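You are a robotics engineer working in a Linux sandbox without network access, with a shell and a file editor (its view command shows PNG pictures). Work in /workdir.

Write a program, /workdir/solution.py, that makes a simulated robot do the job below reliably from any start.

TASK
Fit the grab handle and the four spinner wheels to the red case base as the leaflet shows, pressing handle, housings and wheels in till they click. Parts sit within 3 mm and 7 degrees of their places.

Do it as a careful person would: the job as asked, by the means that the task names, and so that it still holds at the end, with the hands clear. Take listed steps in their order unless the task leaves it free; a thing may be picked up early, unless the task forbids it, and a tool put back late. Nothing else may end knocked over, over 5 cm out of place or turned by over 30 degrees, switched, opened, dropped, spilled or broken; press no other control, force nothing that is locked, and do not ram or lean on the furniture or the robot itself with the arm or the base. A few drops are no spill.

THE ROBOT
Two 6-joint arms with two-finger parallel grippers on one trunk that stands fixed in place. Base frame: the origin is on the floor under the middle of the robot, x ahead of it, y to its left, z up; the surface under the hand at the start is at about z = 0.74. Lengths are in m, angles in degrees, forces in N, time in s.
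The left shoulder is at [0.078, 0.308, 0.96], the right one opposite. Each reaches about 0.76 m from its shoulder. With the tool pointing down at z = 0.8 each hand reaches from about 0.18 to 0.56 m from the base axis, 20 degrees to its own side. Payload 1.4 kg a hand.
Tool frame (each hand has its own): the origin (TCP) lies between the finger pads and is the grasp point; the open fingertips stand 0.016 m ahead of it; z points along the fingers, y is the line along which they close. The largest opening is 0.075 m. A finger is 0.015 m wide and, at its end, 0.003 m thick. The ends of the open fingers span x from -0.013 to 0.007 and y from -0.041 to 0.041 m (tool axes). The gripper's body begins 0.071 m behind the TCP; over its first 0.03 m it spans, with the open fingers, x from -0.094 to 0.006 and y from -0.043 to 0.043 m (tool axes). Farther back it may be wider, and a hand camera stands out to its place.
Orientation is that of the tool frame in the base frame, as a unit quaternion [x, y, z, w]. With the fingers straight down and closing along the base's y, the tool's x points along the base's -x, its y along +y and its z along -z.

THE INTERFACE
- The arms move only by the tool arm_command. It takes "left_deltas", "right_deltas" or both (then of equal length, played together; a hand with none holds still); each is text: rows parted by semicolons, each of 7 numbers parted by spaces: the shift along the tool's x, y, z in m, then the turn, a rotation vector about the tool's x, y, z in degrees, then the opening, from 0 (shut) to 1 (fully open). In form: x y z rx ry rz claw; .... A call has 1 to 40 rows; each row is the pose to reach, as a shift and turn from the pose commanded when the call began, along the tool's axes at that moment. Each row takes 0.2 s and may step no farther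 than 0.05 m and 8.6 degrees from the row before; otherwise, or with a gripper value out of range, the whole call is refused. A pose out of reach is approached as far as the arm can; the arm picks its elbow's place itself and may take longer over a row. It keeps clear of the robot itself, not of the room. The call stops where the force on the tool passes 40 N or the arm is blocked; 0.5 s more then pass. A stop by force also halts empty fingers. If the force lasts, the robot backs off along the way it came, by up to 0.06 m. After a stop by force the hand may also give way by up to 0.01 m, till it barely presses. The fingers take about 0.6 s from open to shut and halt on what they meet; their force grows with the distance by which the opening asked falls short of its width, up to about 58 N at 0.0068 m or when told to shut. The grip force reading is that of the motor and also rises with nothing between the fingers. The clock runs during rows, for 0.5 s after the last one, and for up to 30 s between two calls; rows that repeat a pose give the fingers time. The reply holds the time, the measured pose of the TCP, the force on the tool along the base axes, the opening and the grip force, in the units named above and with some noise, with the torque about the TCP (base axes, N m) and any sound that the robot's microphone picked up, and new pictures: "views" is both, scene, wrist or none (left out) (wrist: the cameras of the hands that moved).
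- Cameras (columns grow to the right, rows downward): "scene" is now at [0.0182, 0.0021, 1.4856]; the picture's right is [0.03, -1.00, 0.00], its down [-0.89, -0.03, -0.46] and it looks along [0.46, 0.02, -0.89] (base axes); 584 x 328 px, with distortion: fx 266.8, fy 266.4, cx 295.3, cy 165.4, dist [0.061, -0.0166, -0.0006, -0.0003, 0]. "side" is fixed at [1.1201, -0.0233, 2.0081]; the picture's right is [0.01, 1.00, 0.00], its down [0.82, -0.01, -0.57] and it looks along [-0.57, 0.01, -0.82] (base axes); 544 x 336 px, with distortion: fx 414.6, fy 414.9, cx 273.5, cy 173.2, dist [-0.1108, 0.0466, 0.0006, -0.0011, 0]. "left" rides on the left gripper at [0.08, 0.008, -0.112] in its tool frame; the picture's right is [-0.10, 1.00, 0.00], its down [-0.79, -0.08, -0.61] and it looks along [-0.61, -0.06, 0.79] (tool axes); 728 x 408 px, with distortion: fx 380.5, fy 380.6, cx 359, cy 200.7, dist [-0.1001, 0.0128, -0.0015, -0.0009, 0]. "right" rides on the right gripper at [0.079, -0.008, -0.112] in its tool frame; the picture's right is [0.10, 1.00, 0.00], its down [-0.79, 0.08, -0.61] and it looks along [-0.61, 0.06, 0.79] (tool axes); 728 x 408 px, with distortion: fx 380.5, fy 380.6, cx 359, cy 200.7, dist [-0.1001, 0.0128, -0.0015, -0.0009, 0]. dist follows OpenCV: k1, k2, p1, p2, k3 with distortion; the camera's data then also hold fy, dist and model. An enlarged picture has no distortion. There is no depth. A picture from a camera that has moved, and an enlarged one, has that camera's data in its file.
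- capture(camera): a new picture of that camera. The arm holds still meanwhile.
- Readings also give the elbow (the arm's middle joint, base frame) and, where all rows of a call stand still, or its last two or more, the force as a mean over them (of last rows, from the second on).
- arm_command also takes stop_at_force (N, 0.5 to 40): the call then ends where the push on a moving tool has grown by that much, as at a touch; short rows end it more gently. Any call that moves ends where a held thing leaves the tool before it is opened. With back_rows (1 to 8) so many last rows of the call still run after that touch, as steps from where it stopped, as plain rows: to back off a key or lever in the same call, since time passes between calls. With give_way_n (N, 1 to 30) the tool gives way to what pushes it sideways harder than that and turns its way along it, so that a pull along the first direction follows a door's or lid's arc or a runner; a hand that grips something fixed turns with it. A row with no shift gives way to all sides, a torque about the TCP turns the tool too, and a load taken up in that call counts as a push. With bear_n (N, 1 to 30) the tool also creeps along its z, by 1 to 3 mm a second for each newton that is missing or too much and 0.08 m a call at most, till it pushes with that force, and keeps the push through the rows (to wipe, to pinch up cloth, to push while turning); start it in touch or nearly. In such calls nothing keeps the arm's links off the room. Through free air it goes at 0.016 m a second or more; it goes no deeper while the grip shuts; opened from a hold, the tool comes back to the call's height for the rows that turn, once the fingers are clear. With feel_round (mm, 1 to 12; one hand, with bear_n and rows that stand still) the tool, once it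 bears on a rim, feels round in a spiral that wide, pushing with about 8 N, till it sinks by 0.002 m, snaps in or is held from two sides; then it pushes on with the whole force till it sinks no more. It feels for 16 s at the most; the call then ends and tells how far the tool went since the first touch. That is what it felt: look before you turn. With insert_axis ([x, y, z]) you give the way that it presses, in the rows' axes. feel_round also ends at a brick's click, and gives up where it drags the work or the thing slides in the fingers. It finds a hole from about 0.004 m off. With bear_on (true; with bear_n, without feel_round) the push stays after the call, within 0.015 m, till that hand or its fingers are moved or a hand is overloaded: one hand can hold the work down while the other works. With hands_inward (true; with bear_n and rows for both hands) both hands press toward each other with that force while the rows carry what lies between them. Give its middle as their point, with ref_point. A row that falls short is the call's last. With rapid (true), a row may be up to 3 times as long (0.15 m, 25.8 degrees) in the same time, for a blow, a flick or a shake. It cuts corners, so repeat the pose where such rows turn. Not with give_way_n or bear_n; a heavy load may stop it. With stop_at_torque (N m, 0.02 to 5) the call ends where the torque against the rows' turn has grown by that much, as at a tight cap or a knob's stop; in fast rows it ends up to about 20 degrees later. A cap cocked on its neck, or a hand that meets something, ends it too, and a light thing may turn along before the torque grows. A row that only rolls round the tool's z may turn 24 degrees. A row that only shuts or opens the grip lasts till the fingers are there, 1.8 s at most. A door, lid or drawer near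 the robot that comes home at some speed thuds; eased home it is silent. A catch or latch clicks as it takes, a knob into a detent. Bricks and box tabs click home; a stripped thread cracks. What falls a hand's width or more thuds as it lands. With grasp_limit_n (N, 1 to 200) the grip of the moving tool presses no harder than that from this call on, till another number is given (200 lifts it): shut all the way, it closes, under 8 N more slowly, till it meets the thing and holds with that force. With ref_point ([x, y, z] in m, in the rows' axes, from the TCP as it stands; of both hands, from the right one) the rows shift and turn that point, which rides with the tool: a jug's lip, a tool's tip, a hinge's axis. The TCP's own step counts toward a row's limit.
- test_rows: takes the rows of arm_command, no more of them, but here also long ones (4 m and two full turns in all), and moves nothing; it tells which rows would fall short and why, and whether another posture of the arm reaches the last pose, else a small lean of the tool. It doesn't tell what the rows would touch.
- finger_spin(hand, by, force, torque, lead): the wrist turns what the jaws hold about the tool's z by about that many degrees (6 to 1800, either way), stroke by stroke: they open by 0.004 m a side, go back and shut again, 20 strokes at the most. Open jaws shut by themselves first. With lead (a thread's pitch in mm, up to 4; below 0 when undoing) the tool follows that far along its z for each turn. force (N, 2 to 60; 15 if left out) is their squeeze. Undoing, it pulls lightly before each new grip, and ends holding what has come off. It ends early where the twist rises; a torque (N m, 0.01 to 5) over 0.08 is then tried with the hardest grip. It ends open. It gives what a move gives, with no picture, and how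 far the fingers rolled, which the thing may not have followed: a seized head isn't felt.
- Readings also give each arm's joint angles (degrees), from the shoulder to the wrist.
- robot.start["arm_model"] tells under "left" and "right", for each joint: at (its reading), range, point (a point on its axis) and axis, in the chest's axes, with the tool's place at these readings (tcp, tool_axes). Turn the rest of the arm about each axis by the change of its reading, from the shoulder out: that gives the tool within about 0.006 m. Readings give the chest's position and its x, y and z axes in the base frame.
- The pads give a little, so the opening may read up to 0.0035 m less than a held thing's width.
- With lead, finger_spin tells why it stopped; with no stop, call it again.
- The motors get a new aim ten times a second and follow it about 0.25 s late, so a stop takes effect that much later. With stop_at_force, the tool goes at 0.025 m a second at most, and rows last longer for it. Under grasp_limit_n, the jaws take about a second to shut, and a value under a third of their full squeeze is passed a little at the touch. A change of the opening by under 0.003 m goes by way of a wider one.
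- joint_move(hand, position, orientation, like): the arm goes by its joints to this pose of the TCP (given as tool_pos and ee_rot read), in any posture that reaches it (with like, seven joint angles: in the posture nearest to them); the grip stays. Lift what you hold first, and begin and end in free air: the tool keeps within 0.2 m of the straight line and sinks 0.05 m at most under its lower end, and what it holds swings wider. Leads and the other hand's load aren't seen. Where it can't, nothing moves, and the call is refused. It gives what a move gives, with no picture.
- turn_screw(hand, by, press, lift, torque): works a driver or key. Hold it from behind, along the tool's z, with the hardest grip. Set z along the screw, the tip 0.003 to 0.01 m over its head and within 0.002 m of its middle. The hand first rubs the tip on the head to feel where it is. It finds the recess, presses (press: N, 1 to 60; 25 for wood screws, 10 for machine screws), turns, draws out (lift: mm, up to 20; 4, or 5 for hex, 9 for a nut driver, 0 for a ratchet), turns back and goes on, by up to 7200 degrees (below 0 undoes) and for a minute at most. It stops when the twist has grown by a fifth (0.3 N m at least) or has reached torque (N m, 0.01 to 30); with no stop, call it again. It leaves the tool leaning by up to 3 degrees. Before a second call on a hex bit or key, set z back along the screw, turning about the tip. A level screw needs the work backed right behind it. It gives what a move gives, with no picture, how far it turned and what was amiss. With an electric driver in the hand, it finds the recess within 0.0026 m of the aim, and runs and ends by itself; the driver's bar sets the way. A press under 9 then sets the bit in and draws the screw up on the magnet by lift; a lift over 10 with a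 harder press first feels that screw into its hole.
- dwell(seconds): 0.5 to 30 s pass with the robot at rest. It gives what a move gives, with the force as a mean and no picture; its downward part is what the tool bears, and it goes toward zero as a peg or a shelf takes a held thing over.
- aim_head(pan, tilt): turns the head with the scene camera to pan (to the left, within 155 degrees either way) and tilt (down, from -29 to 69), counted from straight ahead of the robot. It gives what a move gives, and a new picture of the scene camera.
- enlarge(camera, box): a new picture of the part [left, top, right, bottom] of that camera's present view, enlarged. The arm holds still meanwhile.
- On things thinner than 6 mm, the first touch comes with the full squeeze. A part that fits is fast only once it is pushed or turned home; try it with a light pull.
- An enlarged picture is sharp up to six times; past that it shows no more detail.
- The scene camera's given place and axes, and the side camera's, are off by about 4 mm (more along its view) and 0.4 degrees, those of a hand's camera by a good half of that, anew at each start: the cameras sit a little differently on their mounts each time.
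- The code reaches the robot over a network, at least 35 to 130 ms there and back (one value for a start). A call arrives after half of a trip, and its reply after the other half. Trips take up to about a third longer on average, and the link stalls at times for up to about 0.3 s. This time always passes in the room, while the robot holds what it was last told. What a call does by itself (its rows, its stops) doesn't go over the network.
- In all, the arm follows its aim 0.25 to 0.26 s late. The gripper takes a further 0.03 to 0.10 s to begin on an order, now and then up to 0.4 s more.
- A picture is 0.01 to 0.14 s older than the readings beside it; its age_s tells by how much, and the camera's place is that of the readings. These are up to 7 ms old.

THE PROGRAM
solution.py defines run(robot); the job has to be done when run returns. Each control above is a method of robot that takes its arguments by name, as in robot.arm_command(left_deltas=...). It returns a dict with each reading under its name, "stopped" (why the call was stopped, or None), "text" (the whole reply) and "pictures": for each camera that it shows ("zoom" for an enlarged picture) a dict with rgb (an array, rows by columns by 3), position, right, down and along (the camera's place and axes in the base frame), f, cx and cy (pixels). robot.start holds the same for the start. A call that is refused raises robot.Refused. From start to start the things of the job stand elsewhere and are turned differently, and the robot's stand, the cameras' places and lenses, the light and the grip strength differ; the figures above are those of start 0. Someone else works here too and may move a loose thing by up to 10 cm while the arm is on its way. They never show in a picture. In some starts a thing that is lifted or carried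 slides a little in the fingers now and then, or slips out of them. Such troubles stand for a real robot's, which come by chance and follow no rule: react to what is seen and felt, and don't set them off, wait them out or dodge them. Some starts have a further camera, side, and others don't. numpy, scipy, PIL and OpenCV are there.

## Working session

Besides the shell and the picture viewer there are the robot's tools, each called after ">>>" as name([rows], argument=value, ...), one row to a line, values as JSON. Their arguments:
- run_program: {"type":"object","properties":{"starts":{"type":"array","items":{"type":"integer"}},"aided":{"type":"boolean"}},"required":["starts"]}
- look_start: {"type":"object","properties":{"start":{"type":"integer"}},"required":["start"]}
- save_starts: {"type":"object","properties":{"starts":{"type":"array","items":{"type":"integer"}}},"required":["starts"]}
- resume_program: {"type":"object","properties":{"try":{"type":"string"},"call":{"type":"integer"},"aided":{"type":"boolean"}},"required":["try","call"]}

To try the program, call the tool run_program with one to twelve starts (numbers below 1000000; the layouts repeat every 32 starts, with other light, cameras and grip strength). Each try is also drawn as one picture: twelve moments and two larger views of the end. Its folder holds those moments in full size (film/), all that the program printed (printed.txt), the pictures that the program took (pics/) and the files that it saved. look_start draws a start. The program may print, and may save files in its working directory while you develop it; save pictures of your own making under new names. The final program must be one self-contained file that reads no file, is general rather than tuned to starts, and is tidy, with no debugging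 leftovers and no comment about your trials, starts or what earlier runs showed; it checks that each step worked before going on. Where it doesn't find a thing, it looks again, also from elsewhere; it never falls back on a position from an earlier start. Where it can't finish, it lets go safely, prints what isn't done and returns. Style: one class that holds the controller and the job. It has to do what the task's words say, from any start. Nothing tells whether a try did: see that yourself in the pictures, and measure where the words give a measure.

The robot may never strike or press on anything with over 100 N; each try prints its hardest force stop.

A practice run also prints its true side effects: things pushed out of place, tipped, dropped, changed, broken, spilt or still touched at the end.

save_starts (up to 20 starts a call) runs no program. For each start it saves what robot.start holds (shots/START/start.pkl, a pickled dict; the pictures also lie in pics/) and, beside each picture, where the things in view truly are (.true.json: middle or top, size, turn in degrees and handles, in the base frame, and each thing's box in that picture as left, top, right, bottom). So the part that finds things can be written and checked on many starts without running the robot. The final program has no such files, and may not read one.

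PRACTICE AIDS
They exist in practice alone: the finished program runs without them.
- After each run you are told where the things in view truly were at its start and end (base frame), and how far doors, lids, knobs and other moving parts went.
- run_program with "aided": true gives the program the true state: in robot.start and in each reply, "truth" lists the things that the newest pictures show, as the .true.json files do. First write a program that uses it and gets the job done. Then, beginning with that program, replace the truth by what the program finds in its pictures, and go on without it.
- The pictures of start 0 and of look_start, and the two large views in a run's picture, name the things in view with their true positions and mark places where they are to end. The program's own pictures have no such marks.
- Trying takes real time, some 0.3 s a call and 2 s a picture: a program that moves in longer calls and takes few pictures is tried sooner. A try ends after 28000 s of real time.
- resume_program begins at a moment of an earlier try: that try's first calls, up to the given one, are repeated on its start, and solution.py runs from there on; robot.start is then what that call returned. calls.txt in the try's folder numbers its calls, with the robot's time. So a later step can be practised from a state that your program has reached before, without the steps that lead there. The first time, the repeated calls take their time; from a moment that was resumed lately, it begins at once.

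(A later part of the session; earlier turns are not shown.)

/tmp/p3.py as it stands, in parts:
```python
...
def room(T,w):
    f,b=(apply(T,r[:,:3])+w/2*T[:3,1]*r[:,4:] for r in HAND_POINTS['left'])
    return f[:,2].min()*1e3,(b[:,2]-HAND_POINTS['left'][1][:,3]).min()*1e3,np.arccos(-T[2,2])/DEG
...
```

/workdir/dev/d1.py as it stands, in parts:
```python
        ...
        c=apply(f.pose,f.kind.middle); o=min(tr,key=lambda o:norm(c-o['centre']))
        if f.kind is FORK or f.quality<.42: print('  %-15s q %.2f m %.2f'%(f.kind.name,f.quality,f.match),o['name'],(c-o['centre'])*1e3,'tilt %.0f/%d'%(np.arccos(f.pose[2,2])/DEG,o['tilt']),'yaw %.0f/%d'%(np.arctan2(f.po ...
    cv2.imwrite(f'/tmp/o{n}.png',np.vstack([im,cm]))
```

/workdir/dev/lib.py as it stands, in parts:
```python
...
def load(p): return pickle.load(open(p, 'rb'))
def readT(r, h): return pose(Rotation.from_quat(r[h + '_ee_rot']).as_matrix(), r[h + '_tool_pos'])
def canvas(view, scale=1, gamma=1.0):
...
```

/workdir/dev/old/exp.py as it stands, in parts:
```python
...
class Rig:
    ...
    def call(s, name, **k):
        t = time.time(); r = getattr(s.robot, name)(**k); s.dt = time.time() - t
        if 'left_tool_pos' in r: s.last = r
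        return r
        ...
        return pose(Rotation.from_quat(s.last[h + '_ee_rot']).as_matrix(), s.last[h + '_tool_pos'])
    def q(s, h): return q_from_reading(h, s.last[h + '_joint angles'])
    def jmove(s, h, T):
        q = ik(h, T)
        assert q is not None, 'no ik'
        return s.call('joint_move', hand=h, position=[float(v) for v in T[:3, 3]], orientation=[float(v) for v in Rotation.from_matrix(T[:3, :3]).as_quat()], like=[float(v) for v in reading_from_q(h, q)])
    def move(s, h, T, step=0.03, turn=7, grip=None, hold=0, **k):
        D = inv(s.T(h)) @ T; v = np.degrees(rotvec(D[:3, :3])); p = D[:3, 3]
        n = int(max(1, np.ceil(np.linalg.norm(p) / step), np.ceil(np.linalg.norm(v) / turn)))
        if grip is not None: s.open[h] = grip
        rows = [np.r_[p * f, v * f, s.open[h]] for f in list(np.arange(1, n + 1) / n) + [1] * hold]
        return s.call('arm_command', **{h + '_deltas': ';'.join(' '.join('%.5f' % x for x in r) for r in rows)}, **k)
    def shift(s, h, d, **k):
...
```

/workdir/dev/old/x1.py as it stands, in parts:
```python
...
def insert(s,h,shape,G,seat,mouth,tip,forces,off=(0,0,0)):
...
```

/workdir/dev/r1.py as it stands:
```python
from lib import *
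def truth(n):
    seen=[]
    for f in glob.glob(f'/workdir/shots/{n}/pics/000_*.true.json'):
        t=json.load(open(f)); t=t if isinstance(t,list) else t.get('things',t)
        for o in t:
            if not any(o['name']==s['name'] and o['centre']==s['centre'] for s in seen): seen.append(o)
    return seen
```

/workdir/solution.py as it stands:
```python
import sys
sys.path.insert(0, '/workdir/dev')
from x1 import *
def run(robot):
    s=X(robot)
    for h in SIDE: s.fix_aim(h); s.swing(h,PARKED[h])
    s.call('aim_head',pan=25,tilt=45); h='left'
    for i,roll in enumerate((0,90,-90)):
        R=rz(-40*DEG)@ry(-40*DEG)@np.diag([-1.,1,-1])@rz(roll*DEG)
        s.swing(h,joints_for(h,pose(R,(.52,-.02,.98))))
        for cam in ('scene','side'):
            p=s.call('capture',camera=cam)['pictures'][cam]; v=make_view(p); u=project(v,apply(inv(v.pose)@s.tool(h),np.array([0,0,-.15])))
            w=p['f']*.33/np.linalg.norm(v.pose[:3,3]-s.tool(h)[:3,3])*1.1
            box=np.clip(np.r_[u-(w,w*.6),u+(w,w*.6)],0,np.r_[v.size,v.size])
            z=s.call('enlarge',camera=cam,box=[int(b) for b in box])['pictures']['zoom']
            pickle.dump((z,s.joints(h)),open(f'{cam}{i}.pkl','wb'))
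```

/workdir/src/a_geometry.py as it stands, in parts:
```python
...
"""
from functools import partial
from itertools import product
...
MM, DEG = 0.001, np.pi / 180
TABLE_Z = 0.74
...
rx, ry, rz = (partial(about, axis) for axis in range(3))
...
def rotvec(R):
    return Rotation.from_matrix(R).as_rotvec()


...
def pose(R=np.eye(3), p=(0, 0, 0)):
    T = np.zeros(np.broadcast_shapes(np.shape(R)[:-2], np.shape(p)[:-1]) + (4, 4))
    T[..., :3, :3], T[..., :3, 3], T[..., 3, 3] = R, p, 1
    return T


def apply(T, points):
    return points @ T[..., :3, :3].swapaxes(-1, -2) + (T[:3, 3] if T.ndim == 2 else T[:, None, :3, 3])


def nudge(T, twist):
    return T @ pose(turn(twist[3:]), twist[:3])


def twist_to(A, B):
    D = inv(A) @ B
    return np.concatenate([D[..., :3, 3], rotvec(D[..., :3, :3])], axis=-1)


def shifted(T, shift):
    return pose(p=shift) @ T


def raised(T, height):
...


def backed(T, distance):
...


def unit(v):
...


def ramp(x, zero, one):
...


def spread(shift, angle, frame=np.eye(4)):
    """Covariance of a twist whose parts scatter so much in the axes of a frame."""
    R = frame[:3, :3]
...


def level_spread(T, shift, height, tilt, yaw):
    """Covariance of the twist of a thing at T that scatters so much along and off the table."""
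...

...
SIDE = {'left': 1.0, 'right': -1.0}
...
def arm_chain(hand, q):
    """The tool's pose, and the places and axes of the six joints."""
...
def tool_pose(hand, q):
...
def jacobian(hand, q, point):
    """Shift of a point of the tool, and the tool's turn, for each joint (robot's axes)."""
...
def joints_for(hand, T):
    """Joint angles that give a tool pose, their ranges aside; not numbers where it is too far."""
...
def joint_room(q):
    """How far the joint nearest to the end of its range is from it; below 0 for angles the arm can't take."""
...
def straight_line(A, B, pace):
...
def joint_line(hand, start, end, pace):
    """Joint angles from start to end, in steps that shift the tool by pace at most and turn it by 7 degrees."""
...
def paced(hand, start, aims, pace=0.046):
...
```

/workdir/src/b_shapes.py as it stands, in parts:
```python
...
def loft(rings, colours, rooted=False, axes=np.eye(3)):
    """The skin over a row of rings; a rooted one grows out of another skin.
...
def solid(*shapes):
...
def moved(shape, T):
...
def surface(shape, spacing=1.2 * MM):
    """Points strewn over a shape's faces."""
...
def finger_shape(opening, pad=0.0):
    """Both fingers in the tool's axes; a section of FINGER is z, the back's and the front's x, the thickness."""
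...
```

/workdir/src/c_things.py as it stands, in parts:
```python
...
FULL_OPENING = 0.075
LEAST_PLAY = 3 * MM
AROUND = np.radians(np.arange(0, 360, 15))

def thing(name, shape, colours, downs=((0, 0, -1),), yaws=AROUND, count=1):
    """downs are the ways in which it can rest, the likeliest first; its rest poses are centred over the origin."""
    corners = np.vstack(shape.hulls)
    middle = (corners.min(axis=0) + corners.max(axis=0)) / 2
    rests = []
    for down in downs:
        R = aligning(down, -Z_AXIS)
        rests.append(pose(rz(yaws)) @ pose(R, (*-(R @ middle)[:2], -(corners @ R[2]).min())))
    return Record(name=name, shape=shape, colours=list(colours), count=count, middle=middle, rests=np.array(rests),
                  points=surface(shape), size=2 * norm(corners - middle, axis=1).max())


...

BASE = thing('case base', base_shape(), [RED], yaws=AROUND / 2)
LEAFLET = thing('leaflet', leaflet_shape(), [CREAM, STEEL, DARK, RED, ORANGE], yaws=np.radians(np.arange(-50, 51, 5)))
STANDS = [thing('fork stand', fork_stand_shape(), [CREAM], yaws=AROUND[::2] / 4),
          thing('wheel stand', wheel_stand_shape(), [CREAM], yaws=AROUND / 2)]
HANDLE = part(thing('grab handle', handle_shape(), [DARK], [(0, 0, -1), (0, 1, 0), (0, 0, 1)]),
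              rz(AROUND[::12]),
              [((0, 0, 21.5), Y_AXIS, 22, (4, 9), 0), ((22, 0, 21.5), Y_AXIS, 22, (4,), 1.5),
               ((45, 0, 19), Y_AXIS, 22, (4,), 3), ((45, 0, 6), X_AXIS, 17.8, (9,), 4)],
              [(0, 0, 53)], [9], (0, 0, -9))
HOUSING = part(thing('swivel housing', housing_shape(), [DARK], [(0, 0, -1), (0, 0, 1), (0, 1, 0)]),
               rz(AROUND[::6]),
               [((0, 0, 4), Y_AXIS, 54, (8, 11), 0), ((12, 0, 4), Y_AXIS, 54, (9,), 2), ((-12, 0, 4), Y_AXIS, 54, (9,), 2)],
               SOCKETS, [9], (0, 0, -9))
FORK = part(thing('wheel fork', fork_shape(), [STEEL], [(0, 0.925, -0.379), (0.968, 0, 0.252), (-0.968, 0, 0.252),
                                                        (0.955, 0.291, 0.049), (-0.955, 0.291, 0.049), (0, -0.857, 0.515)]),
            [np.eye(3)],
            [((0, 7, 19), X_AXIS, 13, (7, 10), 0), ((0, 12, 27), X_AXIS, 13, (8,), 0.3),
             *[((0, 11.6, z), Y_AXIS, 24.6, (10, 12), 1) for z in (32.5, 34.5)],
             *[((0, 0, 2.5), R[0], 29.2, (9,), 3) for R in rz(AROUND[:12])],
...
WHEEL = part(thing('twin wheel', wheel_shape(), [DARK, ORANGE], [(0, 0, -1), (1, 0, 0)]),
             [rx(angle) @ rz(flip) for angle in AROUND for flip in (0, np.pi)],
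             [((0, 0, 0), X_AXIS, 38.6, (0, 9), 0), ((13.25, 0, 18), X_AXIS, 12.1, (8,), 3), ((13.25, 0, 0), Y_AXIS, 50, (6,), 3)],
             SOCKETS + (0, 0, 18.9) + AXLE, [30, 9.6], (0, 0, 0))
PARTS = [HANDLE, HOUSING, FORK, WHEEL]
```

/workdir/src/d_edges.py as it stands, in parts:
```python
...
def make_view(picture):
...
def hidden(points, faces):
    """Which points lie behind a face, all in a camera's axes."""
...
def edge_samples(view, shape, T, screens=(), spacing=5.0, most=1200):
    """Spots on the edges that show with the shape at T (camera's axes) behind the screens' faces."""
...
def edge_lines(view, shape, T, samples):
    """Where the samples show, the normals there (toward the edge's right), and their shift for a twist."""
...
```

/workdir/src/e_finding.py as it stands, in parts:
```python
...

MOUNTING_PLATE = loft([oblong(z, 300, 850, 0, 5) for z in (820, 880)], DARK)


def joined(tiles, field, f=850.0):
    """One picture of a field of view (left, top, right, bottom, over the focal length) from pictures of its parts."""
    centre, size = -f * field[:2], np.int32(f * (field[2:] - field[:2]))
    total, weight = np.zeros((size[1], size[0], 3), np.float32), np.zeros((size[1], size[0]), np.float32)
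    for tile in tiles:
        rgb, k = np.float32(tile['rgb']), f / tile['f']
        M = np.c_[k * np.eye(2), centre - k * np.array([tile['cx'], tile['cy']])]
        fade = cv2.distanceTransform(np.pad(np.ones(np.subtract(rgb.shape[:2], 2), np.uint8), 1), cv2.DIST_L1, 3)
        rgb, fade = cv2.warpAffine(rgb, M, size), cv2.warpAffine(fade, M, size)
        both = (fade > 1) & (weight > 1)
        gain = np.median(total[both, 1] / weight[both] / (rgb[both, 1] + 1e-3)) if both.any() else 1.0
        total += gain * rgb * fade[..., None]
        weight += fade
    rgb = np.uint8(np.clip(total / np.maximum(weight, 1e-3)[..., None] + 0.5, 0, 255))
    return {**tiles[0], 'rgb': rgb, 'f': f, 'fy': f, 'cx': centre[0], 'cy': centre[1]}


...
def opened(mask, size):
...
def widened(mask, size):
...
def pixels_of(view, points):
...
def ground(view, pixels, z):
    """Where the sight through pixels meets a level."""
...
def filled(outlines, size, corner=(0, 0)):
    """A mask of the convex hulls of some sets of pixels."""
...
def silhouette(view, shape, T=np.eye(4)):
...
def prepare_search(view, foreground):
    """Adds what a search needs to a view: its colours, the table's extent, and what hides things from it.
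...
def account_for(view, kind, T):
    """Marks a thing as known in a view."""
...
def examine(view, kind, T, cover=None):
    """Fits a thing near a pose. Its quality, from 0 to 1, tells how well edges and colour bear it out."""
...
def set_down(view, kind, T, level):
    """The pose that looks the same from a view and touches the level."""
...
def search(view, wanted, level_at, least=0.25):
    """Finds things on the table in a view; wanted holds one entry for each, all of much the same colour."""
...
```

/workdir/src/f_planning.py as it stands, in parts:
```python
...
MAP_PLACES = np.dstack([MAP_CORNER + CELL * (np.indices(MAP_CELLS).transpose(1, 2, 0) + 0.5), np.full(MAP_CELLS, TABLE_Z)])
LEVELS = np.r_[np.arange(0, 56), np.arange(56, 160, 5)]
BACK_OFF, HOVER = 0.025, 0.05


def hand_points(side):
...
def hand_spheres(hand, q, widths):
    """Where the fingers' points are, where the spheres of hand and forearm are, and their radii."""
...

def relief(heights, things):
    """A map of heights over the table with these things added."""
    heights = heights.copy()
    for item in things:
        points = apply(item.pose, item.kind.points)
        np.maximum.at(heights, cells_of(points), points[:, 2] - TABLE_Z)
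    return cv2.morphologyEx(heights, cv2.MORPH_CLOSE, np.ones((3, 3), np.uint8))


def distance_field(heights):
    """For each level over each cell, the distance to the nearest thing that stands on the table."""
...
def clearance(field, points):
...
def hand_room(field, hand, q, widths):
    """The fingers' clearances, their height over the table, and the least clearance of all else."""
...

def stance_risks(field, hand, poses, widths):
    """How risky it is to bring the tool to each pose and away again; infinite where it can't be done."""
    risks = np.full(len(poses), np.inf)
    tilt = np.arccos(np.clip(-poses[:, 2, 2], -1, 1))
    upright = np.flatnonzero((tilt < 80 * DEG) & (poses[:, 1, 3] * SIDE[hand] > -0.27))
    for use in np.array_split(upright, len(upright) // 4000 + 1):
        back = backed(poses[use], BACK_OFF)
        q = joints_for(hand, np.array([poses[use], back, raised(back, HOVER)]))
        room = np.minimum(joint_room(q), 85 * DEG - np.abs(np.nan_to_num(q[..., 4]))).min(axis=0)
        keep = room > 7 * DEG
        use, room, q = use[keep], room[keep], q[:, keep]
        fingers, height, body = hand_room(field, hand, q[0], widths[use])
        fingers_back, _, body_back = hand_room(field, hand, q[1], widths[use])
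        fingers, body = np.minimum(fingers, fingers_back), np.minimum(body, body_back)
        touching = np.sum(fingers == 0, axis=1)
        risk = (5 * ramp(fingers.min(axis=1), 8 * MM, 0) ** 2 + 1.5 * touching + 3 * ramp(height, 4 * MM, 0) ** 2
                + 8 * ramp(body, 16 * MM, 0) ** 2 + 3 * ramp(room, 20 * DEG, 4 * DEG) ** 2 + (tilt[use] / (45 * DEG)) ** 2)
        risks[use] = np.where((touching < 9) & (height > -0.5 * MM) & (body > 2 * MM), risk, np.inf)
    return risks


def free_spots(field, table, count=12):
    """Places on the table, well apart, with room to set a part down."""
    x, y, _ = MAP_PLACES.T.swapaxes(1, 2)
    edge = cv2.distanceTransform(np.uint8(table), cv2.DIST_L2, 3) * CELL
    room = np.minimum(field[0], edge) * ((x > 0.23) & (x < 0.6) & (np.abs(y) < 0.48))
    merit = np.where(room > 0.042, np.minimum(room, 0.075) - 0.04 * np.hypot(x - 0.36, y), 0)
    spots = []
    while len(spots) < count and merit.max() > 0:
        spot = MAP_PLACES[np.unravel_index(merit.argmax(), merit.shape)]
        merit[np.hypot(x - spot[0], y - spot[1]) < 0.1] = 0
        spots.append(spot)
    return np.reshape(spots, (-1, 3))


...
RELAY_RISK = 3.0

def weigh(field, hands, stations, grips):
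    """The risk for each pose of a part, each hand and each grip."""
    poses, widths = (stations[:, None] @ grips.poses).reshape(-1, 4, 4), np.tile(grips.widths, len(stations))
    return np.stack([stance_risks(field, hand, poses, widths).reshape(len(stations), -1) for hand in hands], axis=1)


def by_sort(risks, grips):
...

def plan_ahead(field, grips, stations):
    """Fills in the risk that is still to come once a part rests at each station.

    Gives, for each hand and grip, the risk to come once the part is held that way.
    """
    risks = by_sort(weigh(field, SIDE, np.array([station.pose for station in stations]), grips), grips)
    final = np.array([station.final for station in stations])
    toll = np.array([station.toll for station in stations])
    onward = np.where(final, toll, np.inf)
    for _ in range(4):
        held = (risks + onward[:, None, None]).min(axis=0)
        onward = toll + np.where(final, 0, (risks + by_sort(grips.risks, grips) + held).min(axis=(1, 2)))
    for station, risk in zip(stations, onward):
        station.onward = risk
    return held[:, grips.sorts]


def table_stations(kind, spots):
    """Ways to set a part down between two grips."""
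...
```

```bash
cd /workdir; cat dev/old/x1.py; cat runs/006_start1/solution.py; ls runs/006_start1 runs/010_start0 shots/9 shots/9/pics
```

```text
from lib import *
from pmodels import down
K6=np.r_[[1000]*3,[57.3]*3]
HOUSING=housing_shape(); FORK=fork_shape(); WHEEL=wheel_shape(); HANDLE=handle_shape()
def look_pose(h, target, R, dist, up=12):
    a = np.radians(up); ray = R @ WRIST_CAMERA[h][:3, :3] @ [0, -np.sin(a), np.cos(a)]
    return pose(R, np.array(target) - dist * ray - R @ WRIST_CAMERA[h][:3, 3])
class X(Assembler):
    n=0
    def call(s,control,**k):
        r=super().call(control,**k); extra={a:b for a,b in r.items() if a not in s.robot.start and a not in ('stopped','text') and 'allow' not in a}
        if extra: print('EXTRA',extra)
        open('texts.txt','a').write('\n## %s\n'%control+r['text'].split('truth')[0][:1500]); return r
    def snap(s,tag,view,*items):
        im=None
        for k,(shape,T,sc) in enumerate(items): im=draw(view,shape,T,sc,im=im,colour=[(0,255,255),(255,255,0),(255,0,255)][k%3],gamma=.7)
        s.n+=1; cv2.imwrite('d%03d_%s.jpg'%(s.n,tag),im)
    def begin(s,hands):
        for h in SIDE: s.fix_aim(h); s.swing(h,PARKED[h])
        r=s.call('aim_head',pan=0,tilt=56); s.truth=r['truth']
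        b=[o for o in s.truth if o['name']=='red case base'][0]
        s.base_origin=pose(rz(b['yaw']*DEG),(*b['centre'][:2],TABLE_Z)); s.work=BASE
        for h in hands:
            sg=SIDE[h]; c=s.base()[:3,3]
            for i,(yaw,tilt,d) in enumerate([(-40*sg,0,.36),(0,20,.3),(-75*sg,10,.3)]):
                q=s.solve(h,look_pose(h,c+(0,.05*sg,.05),down(yaw,tilt),d,up=14))
                if q is None: print('noik',i); continue
                s.swing(h,q); v=s.wrist_view(h)
                if i==0: print('fingers',s.see_fingers(v).support.round(2),s.state[ARM_ROWS[h]][4]*K6)
                s.obs(v)
            if len(hands)>1: s.swing(h,PARKED[h])
    def obs(s,v,screens=(),extra=()):
        g=inv(s.camera(v.hand))@s.base(); t0=s.tool(v.hand); b0=s.base(); f=s.see_base(v,s.work,screens)
        print(' base sup %.2f n %d'%(f.support,f.count),'tool corr',twist_to(inv(b0)@t0,inv(s.base())@s.tool(v.hand))*K6)
        s.snap('base',v,(s.work,f.pose,[*v.screens,*screens]),*extra); return f
    def see_part(s,h,shape,T,cov):
        v=s.wrist_view(h); f=fit_shape(v,shape,inv(s.camera(h))@T,cov,v.screens,passes=4)
        N=s.camera(h)@f.pose; print(' part sup %.2f'%f.support,twist_to(T,N)*K6); s.snap('part',v,(shape,f.pose,v.screens)); return N
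    def see_held(s,v,shape,G,cov):
        f=fit_shape(v,shape,inv(s.mount(v.hand))@G,cov,v.screens,passes=4); N=s.mount(v.hand)@f.pose
        print(' held sup %.2f'%f.support,twist_to(G,N)*K6); return N,f
    def pick(s,h,shape,T,grasp,opening):
        s.opening[h]=opening
        s.swing(h,s.solve(h,raised(T@grasp@pose(p=(0,0,-.04)),.08))); s.glide(h,T@grasp@pose(p=(0,0,-.05)))
        T=s.see_part(h,shape,T,spread([.004,.004,.003],[2*DEG,2*DEG,3*DEG]))
        s.glide(h,T@grasp@pose(p=(0,0,-.012))); T=s.see_part(h,shape,T,spread(.0015,1*DEG))
        s.glide(h,T@grasp,.006); print(' trim',s.trim(h,T@grasp,np.zeros(3),spread(.0015,1.5*DEG)).round(1))
        G=inv(s.tool(h))@T; s.set_opening(h,0); print(' width',s.reading[h+'_width'])
        s.glide(h,raised(s.tool(h),.04)); v=s.wrist_view(h); G,f=s.see_held(v,shape,G,spread(.002,2*DEG)); s.snap('held',v,(shape,f.pose,v.screens))
        return G
    def hover(s,h,shape,G,seat,mouth,tip,off=(0,0,0)):
        point=None
        for k,up in enumerate((.05,.015,.004,.004)):
            goal=lambda: s.base()@shifted(raised(seat(),mouth),off)@inv(G)
            if k==0: s.glide(h,pose(s.tool(h)[:3,:3],(*s.tool(h)[:2,3],.9))); s.swing(h,s.solve(h,raised(goal(),up+.03)))
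            q=s.solve(h,goal()); point=apply(G,np.array(tip)); d=jacobian(h,q,apply(tool_pose(h,q),point))[:,1]; d=d/-d[2]
            q2=q.copy(); q2[1]-=up/abs(jacobian(h,q,apply(tool_pose(h,q),point))[2,1])
            H=goal()@inv(tool_pose(h,q))@tool_pose(h,q2) if k>=2 else raised(goal(),up)
            if k<3: s.glide(h,H,.01)
            if k>=2: print(' trim',s.trim(h,H,point,spread([.0005,.0005,.0007],.8*DEG)+np.outer(d,d)*.002**2).round(1))
            v=s.wrist_view(h); G,f=s.see_held(v,shape,G,spread(.001,1*DEG))
            s.obs(v,[apply(f.pose,shape.faces)],[(shape,f.pose,v.screens)])
            print('up',up,'part in seat',twist_to(s.base()@seat(),s.tool(h)@G)*K6)
        return G
    def log(s,h,G,seat,tag=''):
        r=s.reading; snd=[l for l in r['text'].split('\n') if 'sound' in l.lower() or 'click' in l.lower()]
        print(tag,twist_to(s.base()@seat(),s.tool(h)@G)*K6,'lag',(s.aim[h]-s.joints(h))/DEG,r[h+'_contact_force'],snd or '',r['stopped'] or '')
        s.rec.append((h,s.aim[h].copy(),s.joints(h),r[h+'_contact_force'],r[h+'_ft_torque']))
    rec=[]
STIFF=np.array([80,80,80,10,10,10.])
def insert(s,h,shape,G,seat,mouth,tip,forces,off=(0,0,0)):
    G=s.hover(h,shape,G,seat,mouth,tip,off); s.log(h,G,seat,'hover'); point=apply(G,np.array(tip,float))
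    q=s.joints(h); q[1]+=.007/abs(jacobian(h,q,apply(tool_pose(h,q),point))[2,1]); s.follow(h,[q-s.state[ARM_ROWS[h]][2]*s.heading(h)]); s.log(h,G,seat,'J2')
    s.glide(h,raised(s.base()@seat(),-.001)@inv(G),.003); s.log(h,G,seat,'down')
    for F in forces:
        q=s.joints(h); d=jacobian(h,q,apply(tool_pose(h,q),point)).T@[0,0,-F,0,0,0]/STIFF
        aim=q+d+np.tanh(d/FRICTION_LAG)*FRICTION_LAG
        stop=s.send(h,joint_line(h,s.aim[h],aim,.01)+[aim]); s.log(h,G,seat,'F%2d'%F)
        if 'click' in s.reading['text']: print(s.reading['text'][:300],'...',[l for l in s.reading['text'].split('\n') if 'click' in l], {k:v for k,v in s.reading.items() if 'click' in str(v) and k!='text'}); break
        if stop: break
    v=s.wrist_view(h); G,f=s.see_held(v,shape,G,spread(.001,1*DEG)); s.loosen_base(.002,.5*DEG); s.obs(v,[apply(f.pose,shape.faces)],[(shape,f.pose,v.screens)]); s.log(h,G,seat,'end')
    s.send(h,joint_line(h,s.aim[h],s.joints(h),.015)); s.log(h,G,seat,'eased')
    s.set_opening(h,s.reading[h+'_width']+.018); s.glide(h,raised(s.tool(h)@pose(p=(0,0,-.03)),.05))
    v=s.wrist_view(h); f=fit_shape(v,shape,inv(s.camera(h))@s.base()@seat(),spread(.002,2*DEG),v.screens); s.obs(v,[apply(f.pose,shape.faces)],[(shape,f.pose,v.screens)])
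    print('SEATED',twist_to(s.base()@seat(),s.camera(h)@f.pose)*K6,round(f.support,2))
    s.work=solid(moved(s.work,np.eye(4)),moved(shape,seat()))
    pickle.dump(s.rec,open('rec.pk','wb'))
import sys, os
sys.path.insert(0, '/workdir/dev')
from exp import *
np.set_printoptions(precision=3, suppress=True, linewidth=150)
def run(robot):
    g = Rig2(robot); t0 = time.time()
    for h in SIGN:
        g.goq(h, np.radians([45 * SIGN[h], -35, 135, 40, 0, 0]))
    r = g.call('aim_head', pan=0, tilt=56); sc = g.keep('scene', r, 'scene')
    w = sc['f'] * 584 / 850; hh = w * 328 / 584
    u0, u1 = max(0, sc['cx'] - 1.0 * sc['f']), min(584, sc['cx'] + 0.9 * sc['f']); v0, v1 = sc['cy'] - 0.31 * sc['f'], sc['cy'] + 0.45 * sc['f']
    for i, u in enumerate(np.linspace(u0, u1 - w, 3)):
        for j, v in enumerate(np.linspace(v0, v1 - hh, 2)):
            g.zoom(f'tile{i}{j}', 'scene', np.rint([u, v, u + w, v + hh]))
    for h in SIGN:
        s = SIGN[h]
        for i, (tgt, yaw, tilt) in enumerate([((0.42, 0.33 * s + 0.03, 0.74), 0, -12), ((0.42, 0.08 * s, 0.74), -40 * s, -5)]):
            T = look_pose(h, tgt, down(yaw, tilt), 0.36)
            if ik(h, T) is None: T = look_pose(h, tgt, down(yaw, 10), 0.36)
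            g.go(h, T); g.zoom(f'{h}{i}', h, [100, 0, 620, 292])
        g.goq(h, np.radians([45 * SIGN[h], -35, 135, 40, 0, 0]))
    print(t0, time.time() - t0)
runs/006_start1:
calls.txt
film.png
left0.pkl
left1.pkl
printed.txt
right0.pkl
right1.pkl
scene.pkl
solution.py
tile00.pkl
tile01.pkl
tile10.pkl
tile11.pkl
tile20.pkl
tile21.pkl

runs/010_start0:
calls.txt
film.png
printed.txt
scene0.pkl
scene1.pkl
scene2.pkl
side0.pkl
side1.pkl
side2.pkl
solution.py
texts.txt

shots/9:
pics
start.pkl

shots/9/pics:
000_left.json
000_left.png
000_left.true.json
000_right.json
000_right.png
000_right.true.json
000_scene.json
000_scene.png
000_scene.true.json
000_side.json
000_side.png
000_side.true.json
```

View /workdir/start0/pics/000_scene.png

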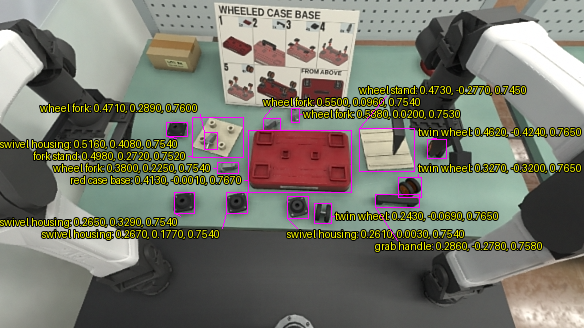

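```bash
cd /workdir; cat > /tmp/t1.py <<'E'
import sys; sys.path.insert(0,'/workdir/dev')
from r1 import *
for n in range(16):
    tr=truth(n); B=[o for o in tr if o['name']=='red case base'][0]
    print(n,'B',np.round(B['centre'][:2],2),B['yaw'],'|',' '.join('%s(%.2f,%.2f,t%d)'%(o['name'].split()[1][:2] if 'stand' not in o['name'] else 'ST'+o['name'][0],o['centre'][0],o['centre'][1],o['tilt']) for o in tr if o is not B))
E
python3 /tmp/t1.py; cat dev/mont.py; cat runs/010_start0/printed.txt | head -70
```

```text
0 B [ 0.41 -0.  ] -90.0 | fo(0.38,0.23,t68) fo(0.47,0.29,t68) fo(0.59,0.02,t105) fo(0.55,0.10,t66) ho(0.52,0.41,t0) wh(0.24,-0.07,t0) ho(0.27,0.33,t0) wh(0.33,-0.32,t158) ho(0.26,0.00,t0) wh(0.46,-0.42,t0) ho(0.27,0.18,t0) wh(0.60,-0.40,t0) ha(0.29,-0.28,t0) STw(0.47,-0.28,t0) STf(0.50,0.27,t0)
1 B [0.46 0.08] -90.0 | fo(0.39,0.43,t68) fo(0.54,0.42,t56) fo(0.66,0.35,t68) fo(0.39,0.40,t68) ho(0.31,0.20,t0) wh(0.50,-0.10,t124) ho(0.31,0.30,t0) wh(0.35,-0.30,t0) ho(0.30,0.11,t0) wh(0.36,-0.21,t0) ho(0.43,0.31,t0) wh(0.65,-0.30,t0) ha(0.28,-0.26,t0) STw(0.51,-0.20,t0) STf(0.55,0.35,t0)
2 B [ 0.44 -0.07] -92.0 | fo(0.50,0.28,t108) fo(0.64,0.21,t68) fo(0.56,0.36,t68) fo(0.37,0.17,t68) ho(0.38,0.24,t0) wh(0.59,-0.41,t0) ho(0.27,0.19,t0) wh(0.27,-0.49,t0) ho(0.45,0.38,t0) wh(0.26,-0.31,t0) ho(0.28,0.03,t0) wh(0.38,-0.27,t10) ha(0.44,-0.52,t0) STf(0.50,0.20,t0) STw(0.47,-0.35,t0)
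3 B [ 0.4  -0.01] 87.0 | fo(0.22,0.15,t105) fo(0.56,0.30,t68) fo(0.43,0.34,t68) fo(0.28,0.43,t66) ho(0.23,0.08,t0) wh(0.32,-0.23,t0) ho(0.24,0.29,t0) wh(0.60,-0.33,t0) ho(0.60,0.35,t0) wh(0.20,-0.05,t0) ho(0.34,0.30,t0) wh(0.42,-0.45,t0) ha(0.25,-0.33,t0) STw(0.42,-0.30,t0) STf(0.45,0.26,t0)
4 B [0.46 0.01] -88.0 | fo(0.60,0.38,t56) fo(0.49,0.27,t66) fo(0.48,0.50,t68) fo(0.63,0.12,t68) ho(0.43,0.32,t0) wh(0.44,-0.34,t0) ho(0.31,0.43,t0) wh(0.52,-0.44,t0) ho(0.34,0.26,t0) wh(0.37,-0.23,t0) ho(0.43,0.42,t0) wh(0.60,-0.04,t0) ha(0.31,-0.12,t0) STw(0.53,-0.25,t0) STf(0.57,0.31,t0)
5 B [ 0.36 -0.07] -90.0 | fo(0.55,0.14,t68) fo(0.57,0.27,t68) fo(0.20,0.21,t68) fo(0.24,0.11,t68) ho(0.49,0.34,t0) wh(0.42,-0.48,t0) ho(0.24,0.28,t0) wh(0.52,-0.20,t0) ho(0.30,0.13,t0) wh(0.61,-0.38,t0) ho(0.36,0.38,t0) wh(0.58,-0.46,t0) ha(0.27,-0.32,t0) STw(0.42,-0.35,t0) STf(0.45,0.20,t0)
6 B [0.52 0.05] -91.0 | fo(0.54,0.42,t105) fo(0.67,0.14,t68) fo(0.39,0.23,t66) fo(0.61,0.43,t68) ho(0.36,0.08,t0) wh(0.64,-0.16,t0) ho(0.37,0.34,t0) wh(0.59,-0.40,t0) ho(0.45,0.34,t0) wh(0.66,-0.26,t0) ho(0.41,0.45,t0) wh(0.38,-0.37,t0) ha(0.37,-0.04,t0) STf(0.60,0.30,t0) STw(0.59,-0.21,t0)
7 B [0.4  0.03] -90.0 | fo(0.55,0.12,t69) fo(0.58,0.22,t105) fo(0.23,0.13,t68) fo(0.50,0.34,t105) ho(0.28,0.26,t0) wh(0.34,-0.27,t142) ho(0.26,0.35,t0) wh(0.56,-0.01,t0) ho(0.37,0.41,t0) wh(0.46,-0.41,t0) ho(0.38,0.30,t0) wh(0.29,-0.26,t0) ha(0.68,-0.27,t0) STw(0.48,-0.24,t0) STf(0.50,0.32,t0)
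8 B [0.4  0.02] -89.0 | fo(0.36,0.21,t69) fo(0.54,0.11,t105) fo(0.53,0.43,t68) fo(0.34,0.51,t68) ho(0.25,0.34,t0) wh(0.64,-0.17,t0) ho(0.38,0.41,t0) wh(0.31,-0.38,t0) ho(0.30,0.23,t0) wh(0.32,-0.18,t0) ho(0.37,0.32,t0) wh(0.32,-0.30,t0) ha(0.42,-0.41,t0) STw(0.47,-0.25,t0) STf(0.50,0.30,t0)
9 B [0.44 0.11] -37.0 | fo(0.65,0.46,t68) fo(0.61,0.40,t94) fo(0.42,0.52,t68) fo(0.48,0.29,t68) ho(0.40,0.35,t0) wh(0.69,-0.20,t0) ho(0.31,0.60,t0) wh(0.73,-0.11,t0) ho(0.36,0.46,t0) wh(0.40,-0.25,t0) ho(0.48,0.59,t0) wh(0.49,-0.29,t0) ha(0.38,-0.13,t0) STf(0.55,0.41,t0) STw(0.53,-0.15,t0)
10 B [0.54 0.09] -92.0 | fo(0.39,0.34,t68) fo(0.44,0.35,t105) fo(0.36,0.27,t68) fo(0.54,0.42,t72) ho(0.38,0.10,t0) wh(0.61,-0.31,t79) ho(0.42,0.51,t0) wh(0.59,-0.36,t0) ho(0.66,0.50,t0) wh(0.42,-0.18,t0) ho(0.53,0.54,t0) wh(0.39,-0.07,t0) ha(0.43,-0.28,t0) STw(0.58,-0.20,t0) STf(0.55,0.34,t0)
11 B [0.36 0.13] -90.0 | fo(0.53,0.28,t68) fo(0.52,0.16,t68) fo(0.34,0.53,t105) fo(0.22,0.23,t68) ho(0.21,0.08,t0) wh(0.22,-0.11,t0) ho(0.23,0.46,t0) wh(0.64,-0.08,t0) ho(0.33,0.39,t0) wh(0.38,-0.15,t11) ho(0.21,0.35,t0) wh(0.50,-0.04,t0) ha(0.29,-0.10,t0) STf(0.45,0.41,t0) STw(0.42,-0.15,t0)
12 B [0.46 0.08] -90.0 | fo(0.42,0.28,t68) fo(0.62,0.07,t68) fo(0.54,0.36,t105) fo(0.50,0.50,t68) ho(0.35,0.30,t0) wh(0.48,-0.38,t0) ho(0.33,0.51,t0) wh(0.71,-0.24,t0) ho(0.29,0.11,t0) wh(0.61,-0.04,t0) ho(0.68,0.38,t0) wh(0.57,-0.36,t0) ha(0.34,-0.24,t0) STw(0.53,-0.20,t0) STf(0.54,0.40,t0)
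13 B [ 0.42 -0.01] -84.0 | fo(0.64,0.21,t105) fo(0.56,0.08,t68) fo(0.76,0.24,t68) fo(0.52,0.36,t105) ho(0.31,0.23,t0) wh(0.50,-0.45,t0) ho(0.41,0.29,t0) wh(0.69,-0.34,t0) ho(0.43,0.21,t0) wh(0.65,-0.43,t0) ho(0.40,0.39,t0) wh(0.34,-0.35,t0) ha(0.34,-0.23,t0) STw(0.53,-0.30,t0) STf(0.54,0.24,t0)
14 B [0.41 0.  ] -179.0 | fo(0.45,0.17,t68) fo(0.26,0.12,t68) fo(0.50,0.35,t105) fo(0.42,0.25,t105) ho(0.33,0.24,t0) wh(0.45,-0.21,t118) ho(0.35,0.36,t0) wh(0.28,-0.42,t0) ho(0.39,0.16,t0) wh(0.27,-0.31,t0) ho(0.65,0.29,t0) wh(0.43,-0.16,t0) ha(0.35,-0.26,t0) STf(0.50,0.26,t0) STw(0.48,-0.31,t0)
15 B [0.36 0.01] 8.0 | fo(0.58,0.46,t68) fo(0.41,0.47,t68) fo(0.19,0.49,t68) fo(0.35,0.36,t68) ho(0.21,0.21,t0) wh(0.24,-0.18,t0) ho(0.26,0.29,t0) wh(0.23,-0.33,t0) ho(0.35,0.18,t0) wh(0.30,-0.12,t76) ho(0.63,0.35,t0) wh(0.60,-0.21,t0) ha(0.46,-0.38,t0) STf(0.45,0.30,t0) STw(0.41,-0.22,t0)
import sys,pickle,cv2,numpy as np
def load(p):
    if p.endswith('.pkl'): return cv2.cvtColor(pickle.load(open(p,'rb'))['rgb'],cv2.COLOR_RGB2BGR)
    return cv2.imread(p)
def mont(ims,cols=2,w=728,names=None,gamma=1.0):
    out=[]
    h=int(w*ims[0].shape[0]/ims[0].shape[1])
    for i,im in enumerate(ims):
        s=min(w/im.shape[1],h/im.shape[0]); im=cv2.resize(im,(int(im.shape[1]*s),int(im.shape[0]*s)),interpolation=cv2.INTER_AREA if s<1 else cv2.INTER_CUBIC)
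        if gamma!=1: im=(255*(im/255.)**gamma).astype(np.uint8)
        c=np.zeros((h,w,3),np.uint8); c[:im.shape[0],:im.shape[1]]=im
        if names: cv2.putText(c,names[i],(4,14),0,0.5,(0,255,255),1)
        out.append(c)
    while len(out)%cols: out.append(out[0]*0)
    return np.vstack([np.hstack(out[i:i+cols]) for i in range(0,len(out),cols)])
if __name__=='__main__':
    o,cols,w,gm=sys.argv[1],int(sys.argv[2]),int(sys.argv[3]),float(sys.argv[4]); fs=sys.argv[5:]
    cv2.imwrite(o,mont([load(f) for f in fs],cols,w,[f.split('/')[-1] for f in fs],gm))
EXTRA {'taken': ''}
EXTRA {'2.05 times; it has an f, cx and cy of its own': ''}
EXTRA {'taken': ''}
EXTRA {'2.12 times; it has an f, cx and cy of its own': ''}
EXTRA {'taken': ''}
EXTRA {'2.06 times; it has an f, cx and cy of its own': ''}
EXTRA {'taken': ''}
EXTRA {'2.12 times; it has an f, cx and cy of its own': ''}
EXTRA {'taken': ''}
EXTRA {'2.05 times; it has an f, cx and cy of its own': ''}
EXTRA {'taken': ''}
EXTRA {'2.12 times; it has an f, cx and cy of its own': ''}
```

```bash
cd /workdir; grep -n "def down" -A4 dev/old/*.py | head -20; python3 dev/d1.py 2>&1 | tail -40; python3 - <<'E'
import cv2
im=cv2.imread('/tmp/o1.png'); print(im.shape); cv2.imwrite('/tmp/o.png',im[:im.shape[0]//2])
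E
```

```text
dev/old/kin.py:51:def down(yaw=0.0, tilt=0.0, lean=0.0):
dev/old/kin.py-52-    """Tool axes: pointing down, camera behind; tilted outward by tilt, turned by yaw (degrees)."""
dev/old/kin.py-53-    return rz(np.radians(yaw)) @ ry(-np.radians(tilt)) @ rx(np.radians(lean)) @ np.diag([-1.0, 1, -1])
--
dev/old/pmodels.py:49:def down(yaw=0.0, tilt=0.0, lean=0.0): return rz(yaw*DEG) @ ry(-tilt*DEG) @ rx(lean*DEG) @ np.diag([-1.0, 1, -1])
1 17 [0.48 0.61 0.49 6.58 3.19]
  twin wheel      q 0.41 m 0.86 twin wheel [-4.64  1.51  0.1 ] tilt 4/0 yaw 53/53
  wheel fork      q 0.48 m 0.85 wheel fork [-7.51 -4.36 -0.2 ] tilt 69/68 yaw -112/-115
  wheel fork      q 0.41 m 0.81 wheel fork [-7.3  -2.41 -0.69] tilt 57/56 yaw -175/-174
  wheel fork      q 0.41 m 0.81 wheel fork [-8.87 -1.69 -0.66] tilt 68/68 yaw -3/-3
  wheel fork      q 0.38 m 0.85 wheel fork [-6.8  -3.41 -0.71] tilt 67/68 yaw 86/84
2 17 [0.57 0.67 0.47 6.26 2.73]
  wheel fork      q 0.43 m 0.76 wheel fork [-2.82  1.4  -0.79] tilt 68/68 yaw -33/-34
  wheel fork      q 0.42 m 0.84 wheel fork [-4.74 -0.01  0.26] tilt 71/68 yaw -177/-178
  wheel fork      q 0.38 m 0.85 wheel fork [-3.68  0.25  0.32] tilt 108/108 yaw 51/56
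  wheel fork      q 0.34 m 0.67 wheel fork [-2.52  0.49 -0.75] tilt 67/68 yaw -40/-39
5 17 [0.37 0.7  0.46 6.45 1.46]
  wheel fork      q 0.49 m 0.86 wheel fork [-1.88 -0.64  0.32] tilt 71/68 yaw -109/-110
  wheel fork      q 0.49 m 0.83 wheel fork [-1.39 -1.33 -0.15] tilt 69/68 yaw 13/15
  wheel fork      q 0.42 m 0.84 wheel fork [-4.42 -0.89 -0.71] tilt 67/68 yaw 156/156
  wheel fork      q 0.39 m 0.88 wheel fork [-6.6  -2.43 -0.65] tilt 66/68 yaw 90/89
6 17 [0.37 0.36 0.46 4.91 1.51]
  wheel fork      q 0.43 m 0.83 wheel fork [14.51  4.48 -0.69] tilt 68/68 yaw -14/-14
  wheel fork      q 0.39 m 0.79 wheel fork [10.03  3.9  -0.6 ] tilt 66/66 yaw 172/173
  wheel fork      q 0.38 m 0.80 wheel fork [14.33  6.63 -0.09] tilt 104/105 yaw 132/136
  wheel fork      q 0.37 m 0.87 wheel fork [14.68  8.16 -0.11] tilt 68/68 yaw 78/77
(1292, 1615, 3)
```

View /tmp/o.png

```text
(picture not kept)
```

```bash
cd /workdir; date; cp src/g_control.py dev/old/g_control_old.py
cat > src/g_control.py <<'E'
# ---------------------------------------------------------------- the controller and the job

HEAD_FIELD = np.array([-1, -0.31, 0.9, 0.45])
WRIST_BOX = [100, 0, 620, 292]
WRIST_CAMERA = {hand: pose(rz((90 + 5.62 * side) * DEG) @ rx(-37.74 * DEG), (0.08, 0.008 * side, -0.112))
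                for hand, side in SIDE.items()}
PARKED = {hand: np.radians([45 * side, -35, 135, 40, 0, 0]) for hand, side in SIDE.items()}
STIFFNESS = np.array([80, 80, 80, 10, 10, 10.0])
FRICTION_LAG = np.radians([0.3, 0.7, 0.45, 0.45, 0.45, 0.45])
STICK_SLIP = np.radians([0.15, 0.2, 0.25, 0.13, 0.12, 0.1])

# The filter's state has rows of six: the base's twist, then for each arm its joints' offsets, gains and play,
# the twists of its root and its camera, and a drift of the tool that fades as the arm moves on.
ARM_ROWS = {'left': slice(1, 7), 'right': slice(7, 13)}
ARM_SCATTER = np.array([[2 * DEG] * 6, [0.012] * 6, np.radians([0.2, 0.03, 0.03, 0.03, 0.1, 0.1]),
                        [7 * MM] * 3 + [0.6 * DEG] * 3, [2 * MM, 2 * MM, 3.5 * MM] + [0.25 * DEG] * 3,
                        [0.8 * MM] * 3 + [0.2 * DEG] * 3])
MID_JOINTS = np.radians([0, 25, 90, 55, 0, 0])
MID_TABLE = pose(p=(0.4, 0, 0.8))

MOST_SETBACKS, MOST_MOVES = 30, 70


def require(condition, trouble):
    """Breaks off the present move; the job goes on from a new survey."""
    if not condition:
        raise RuntimeError(trouble)


def looking_at(hand, target, yaw, tilt, distance):
    """The tool pose that has a target in the middle of the wrist view."""
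    R, mount = rz(yaw * DEG) @ ry(np.pi - tilt * DEG), WRIST_CAMERA[hand]
    return pose(R, target - R @ apply(mount, distance * rx(14 * DEG)[:, 2]))


class Assembler:
    def __init__(self, robot):
        self.robot = robot
        self.reading = robot.start
        self.clicked = False
        self.aim = {hand: self.joints(hand) for hand in SIDE}
        self.opening = {hand: FULL_OPENING for hand in SIDE}
        self.lag = {hand: np.array([-FRICTION_LAG, FRICTION_LAG]) for hand in SIDE}
        self.state = np.zeros((13, 6))
        self.cover = np.diag(np.vstack([np.zeros(6), ARM_SCATTER, ARM_SCATTER]).ravel() ** 2)
        self.last_look = dict(self.aim)
        self.tiles = []
        self.base_origin = None
        self.label = 0.0
        self.things = []
        self.held = None
        self.room = Record(field=None, table=None, clutter=None, mishaps=[])

    # ------------------------------------------------------------ readings and the arms' true places

    def call(self, control, **arguments):
        reply = getattr(self.robot, control)(**arguments)
        if 'left_tool_pos' in reply:
            self.reading = reply
        self.clicked |= 'snap' in str(reply.get('heard'))
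        return reply

    def joints(self, hand):
        """The joint readings, sharpened by the finer reading of the tool's place."""
        a, side = self.reading[hand + '_joint angles'], SIDE[hand]
        q = np.radians([-side * a[0], a[1], a[3], a[4], side * (a[5] - 90), -side * a[6]])
        J, miss = jacobian(hand, q, np.zeros(3))[:3], self.reading[hand + '_tool_pos'] - tool_pose(hand, q)[:3, 3]
        return q + J.T @ np.linalg.solve(J @ J.T + 0.002 * np.eye(3), miss)

    def links(self, hand, state=None):
        """The joint readings, less the play that each joint has taken up on its last way."""
        q, play = self.joints(hand), (self.state if state is None else state)[ARM_ROWS[hand]][2]
        return q - play * np.tanh((self.aim[hand] - q) / (0.15 * DEG))

    def tool(self, hand, state=None):
        offset, gain, _, root, _, drift = (self.state if state is None else state)[ARM_ROWS[hand]]
        q = self.links(hand, state)
        return nudge(nudge(MID_TABLE, root) @ inv(MID_TABLE) @ tool_pose(hand, q + offset + gain * (q - MID_JOINTS)), drift)

    def mount(self, hand, state=None):
        return nudge(WRIST_CAMERA[hand], (self.state if state is None else state)[ARM_ROWS[hand]][4])

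    def camera(self, hand, state=None):
        return self.tool(hand, state) @ self.mount(hand, state)

    def base(self, state=None):
        return nudge(self.base_origin, (self.state if state is None else state)[0])

    def solve(self, hand, T):
        """The joint readings at which the tool truly stands at T, play aside."""
        offset, gain, _, root, _, drift = self.state[ARM_ROWS[hand]]
        q = joints_for(hand, MID_TABLE @ inv(nudge(MID_TABLE, root)) @ T @ inv(nudge(np.eye(4), drift)))
        return (q - offset + gain * MID_JOINTS) / (1 + gain)

    # ------------------------------------------------------------ moving

    def send(self, hand, aims):
        """Commands a row of joint aims."""
        while len(aims):
            twists = twist_to(tool_pose(hand, self.aim[hand]), tool_pose(hand, aims[:40]))
            twists = twists[np.maximum.accumulate(norm(twists[:, 3:], axis=1)) < 150 * DEG]
            rows = np.c_[twists[:, :3], twists[:, 3:] / DEG, np.full(len(twists), self.opening[hand] / FULL_OPENING)]
            text = ';'.join(' '.join(f'{value:.6f}' for value in row) for row in rows)
            stop = self.call('arm_command', views='none', **{hand + '_deltas': text})['stopped']
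            self.aim[hand], aims = self.joints(hand) if stop else aims[len(rows) - 1], aims[len(rows):]
            require(not stop, f'the {hand} arm stopped: {stop}')

    def fix_aim(self, hand):
        """Makes the commanded pose known again, by commanding the present one. Only in free air."""
        T = tool_pose(hand, self.joints(hand))
        with suppress(self.robot.Refused):
            q = self.joints(hand)
            self.call('joint_move', hand=hand, position=T[:3, 3].tolist(), like=self.reading[hand + '_joint angles'],
                      orientation=Rotation.from_matrix(T[:3, :3]).as_quat().tolist())
            self.aim[hand] = q

    def follow(self, hand, goals):
        """Leads the joints through goals, making up for their friction and play; a joint with no way to go rests."""
        require(np.all(joint_room(goals) > 0), f'out of the {hand} arm\'s reach')
        leads = self.lag[hand] + np.outer((-1, 1), self.state[ARM_ROWS[hand]][2])
        first = at = self.links(hand)
        aim, aims, way = self.aim[hand], [], np.zeros(6)
        for goal in goals:
            goes = np.abs(goal - at) > 0.04 * DEG
            way = np.where(goes, np.sign(goal - at), way)
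            aim, at = np.where(goes, goal + np.where(way > 0, leads[1], leads[0]), aim), np.where(goes, goal, at)
            aims.append(aim)
        self.send(hand, paced(hand, self.aim[hand], aims))
        lag = self.aim[hand] - self.joints(hand)
        learnt = ((at - first) * way > 1.5 * DEG) & (np.abs(lag) < 3 * FRICTION_LAG)
        self.lag[hand] += 0.25 * (learnt & (way == [[-1], [1]])) * (lag - self.lag[hand])

    def glide(self, hand, *poses, pace=0.015):
        """Moves the tool in straight lines through some poses."""
        steps = [straight_line(A, B, pace) for A, B in zip([self.tool(hand), *poses], poses)]
        self.follow(hand, self.solve(hand, np.vstack(steps)))

    def travel(self, hand, goal):
        """Moves the tool to a pose by the joints, over whatever is in the way."""
        load = self.held.grip @ self.held.item.kind.symmetries[0] if self.holds(hand) else None
        points = np.zeros((1, 3)) if load is None else apply(load, self.held.item.kind.points[::60])
        way = route(self.room.field, hand, self.tool(hand), goal, self.reading[hand + '_width'], points)
        require(way is not None, f'no free way for the {hand} arm')
        self.follow(hand, self.solve(hand, way))

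    def set_opening(self, hand, opening):
        self.opening[hand] = min(opening, FULL_OPENING)
        self.send(hand, self.aim[hand][None])

    def trim(self, hand, T, point, slack, tries=4):
        """Small steps of as few joints as will do, till a point of the tool is as near its goal as slack allows.

        slack is the covariance of the errors that may stay, in the robot's axes. Gives the error in those terms.
        """
        weight = np.linalg.cholesky(inv(slack)).T
        for attempt in range(tries + 1):
            now = self.tool(hand)
            error = weight @ np.r_[apply(T, point) - apply(now, point), rotvec(T[:3, :3] @ now[:3, :3].T)]
            J = weight @ jacobian(hand, self.joints(hand), point)
            steps = [use * (np.linalg.pinv(J * use) @ error) for use in product((0, 1), repeat=6)]
            step = min(steps, key=lambda s: np.sum((error - J @ s) ** 2) + np.sum((J * STICK_SLIP * (s != 0)) ** 2))
            if norm(error) < 1 or attempt == tries or not step.any():
                return norm(error)
            self.follow(hand, (self.links(hand) + step)[None])

    def press(self, hand, point, force):
        """Aims the soft joints so that a point of the tool bears down with a force."""
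        q = self.joints(hand)
        bend = -force * jacobian(hand, q, point)[2] / STIFFNESS
        aim = q + bend + np.tanh(bend / FRICTION_LAG) * FRICTION_LAG
        self.send(hand, np.vstack([joint_line(hand, self.aim[hand], aim, 0.01), aim]))

    def ease(self, hand):
        """Takes the strain off the joints."""
        self.send(hand, joint_line(hand, self.aim[hand], self.joints(hand), 0.015))

    # ------------------------------------------------------------ seeing with a hand's camera

    def wrist_view(self, hand):
        view = make_view(self.call('enlarge', camera=hand, box=WRIST_BOX)['pictures']['zoom'])
        q = self.joints(hand)
        kept = 0.97 * np.exp(-norm(q - self.last_look[hand]) / (25 * DEG))
        self.last_look[hand] = q
        drift = np.arange(6) + 6 * (ARM_ROWS[hand].stop - 1)
        self.state.ravel()[drift] *= kept
        self.cover[drift] *= kept
        self.cover[:, drift] *= kept
        self.cover[drift, drift] += (1 - kept ** 2) * ARM_SCATTER[5] ** 2
        view.hand, view.pose, view.fingers = hand, self.camera(hand), finger_shape(self.reading[hand + '_width'], pad=1.0)
        view.screens = [apply(inv(self.mount(hand)), view.fingers.faces)]
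        return view

    def forecast(self, predict):
        """A pose that depends on the filter's state, its derivative and its covariance."""
        T = predict(self.state)
        steps = 1e-5 * np.eye(self.state.size).reshape(-1, *self.state.shape)
        J = 1e5 * twist_to(T, np.array([predict(self.state + step) for step in steps])).T
        return T, J, J @ self.cover @ J.T + spread(0.1 * MM, 0.03 * DEG)

    def learn(self, view, shape, predict, least):
        """Fits a shape where the filter expects it in a view, and updates the filter if the fit has that support."""
        before = self.state
        T, J, cover = self.forecast(predict)
        found = fit_shape(view, shape, T, cover, view.screens, passes=4)
        if found.support < least:
            return False
        for _ in range(2):
            gain = self.cover @ J.T @ inv(cover)
            self.state = before + (gain @ (twist_to(T, found.pose) + J @ (self.state - before).ravel())).reshape(-1, 6)
            T, J, cover = self.forecast(predict)
        gain = self.cover @ J.T @ inv(cover)
        self.cover = self.cover - gain @ (cover - inv(inv(cover) + found.information)) @ gain.T
        view.pose = self.camera(view.hand)
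        return True

    def see_fingers(self, view):
        bare = Record(**{**vars(view), 'screens': []})
        return self.learn(bare, finger_shape(self.reading[view.hand + '_width']),
                          lambda state: inv(self.mount(view.hand, state)), 0.5)

    def loosen_base(self, shift):
        self.cover[:6, :6] += np.diag([shift, shift, 0, 0, 0, shift / 0.2]) ** 2

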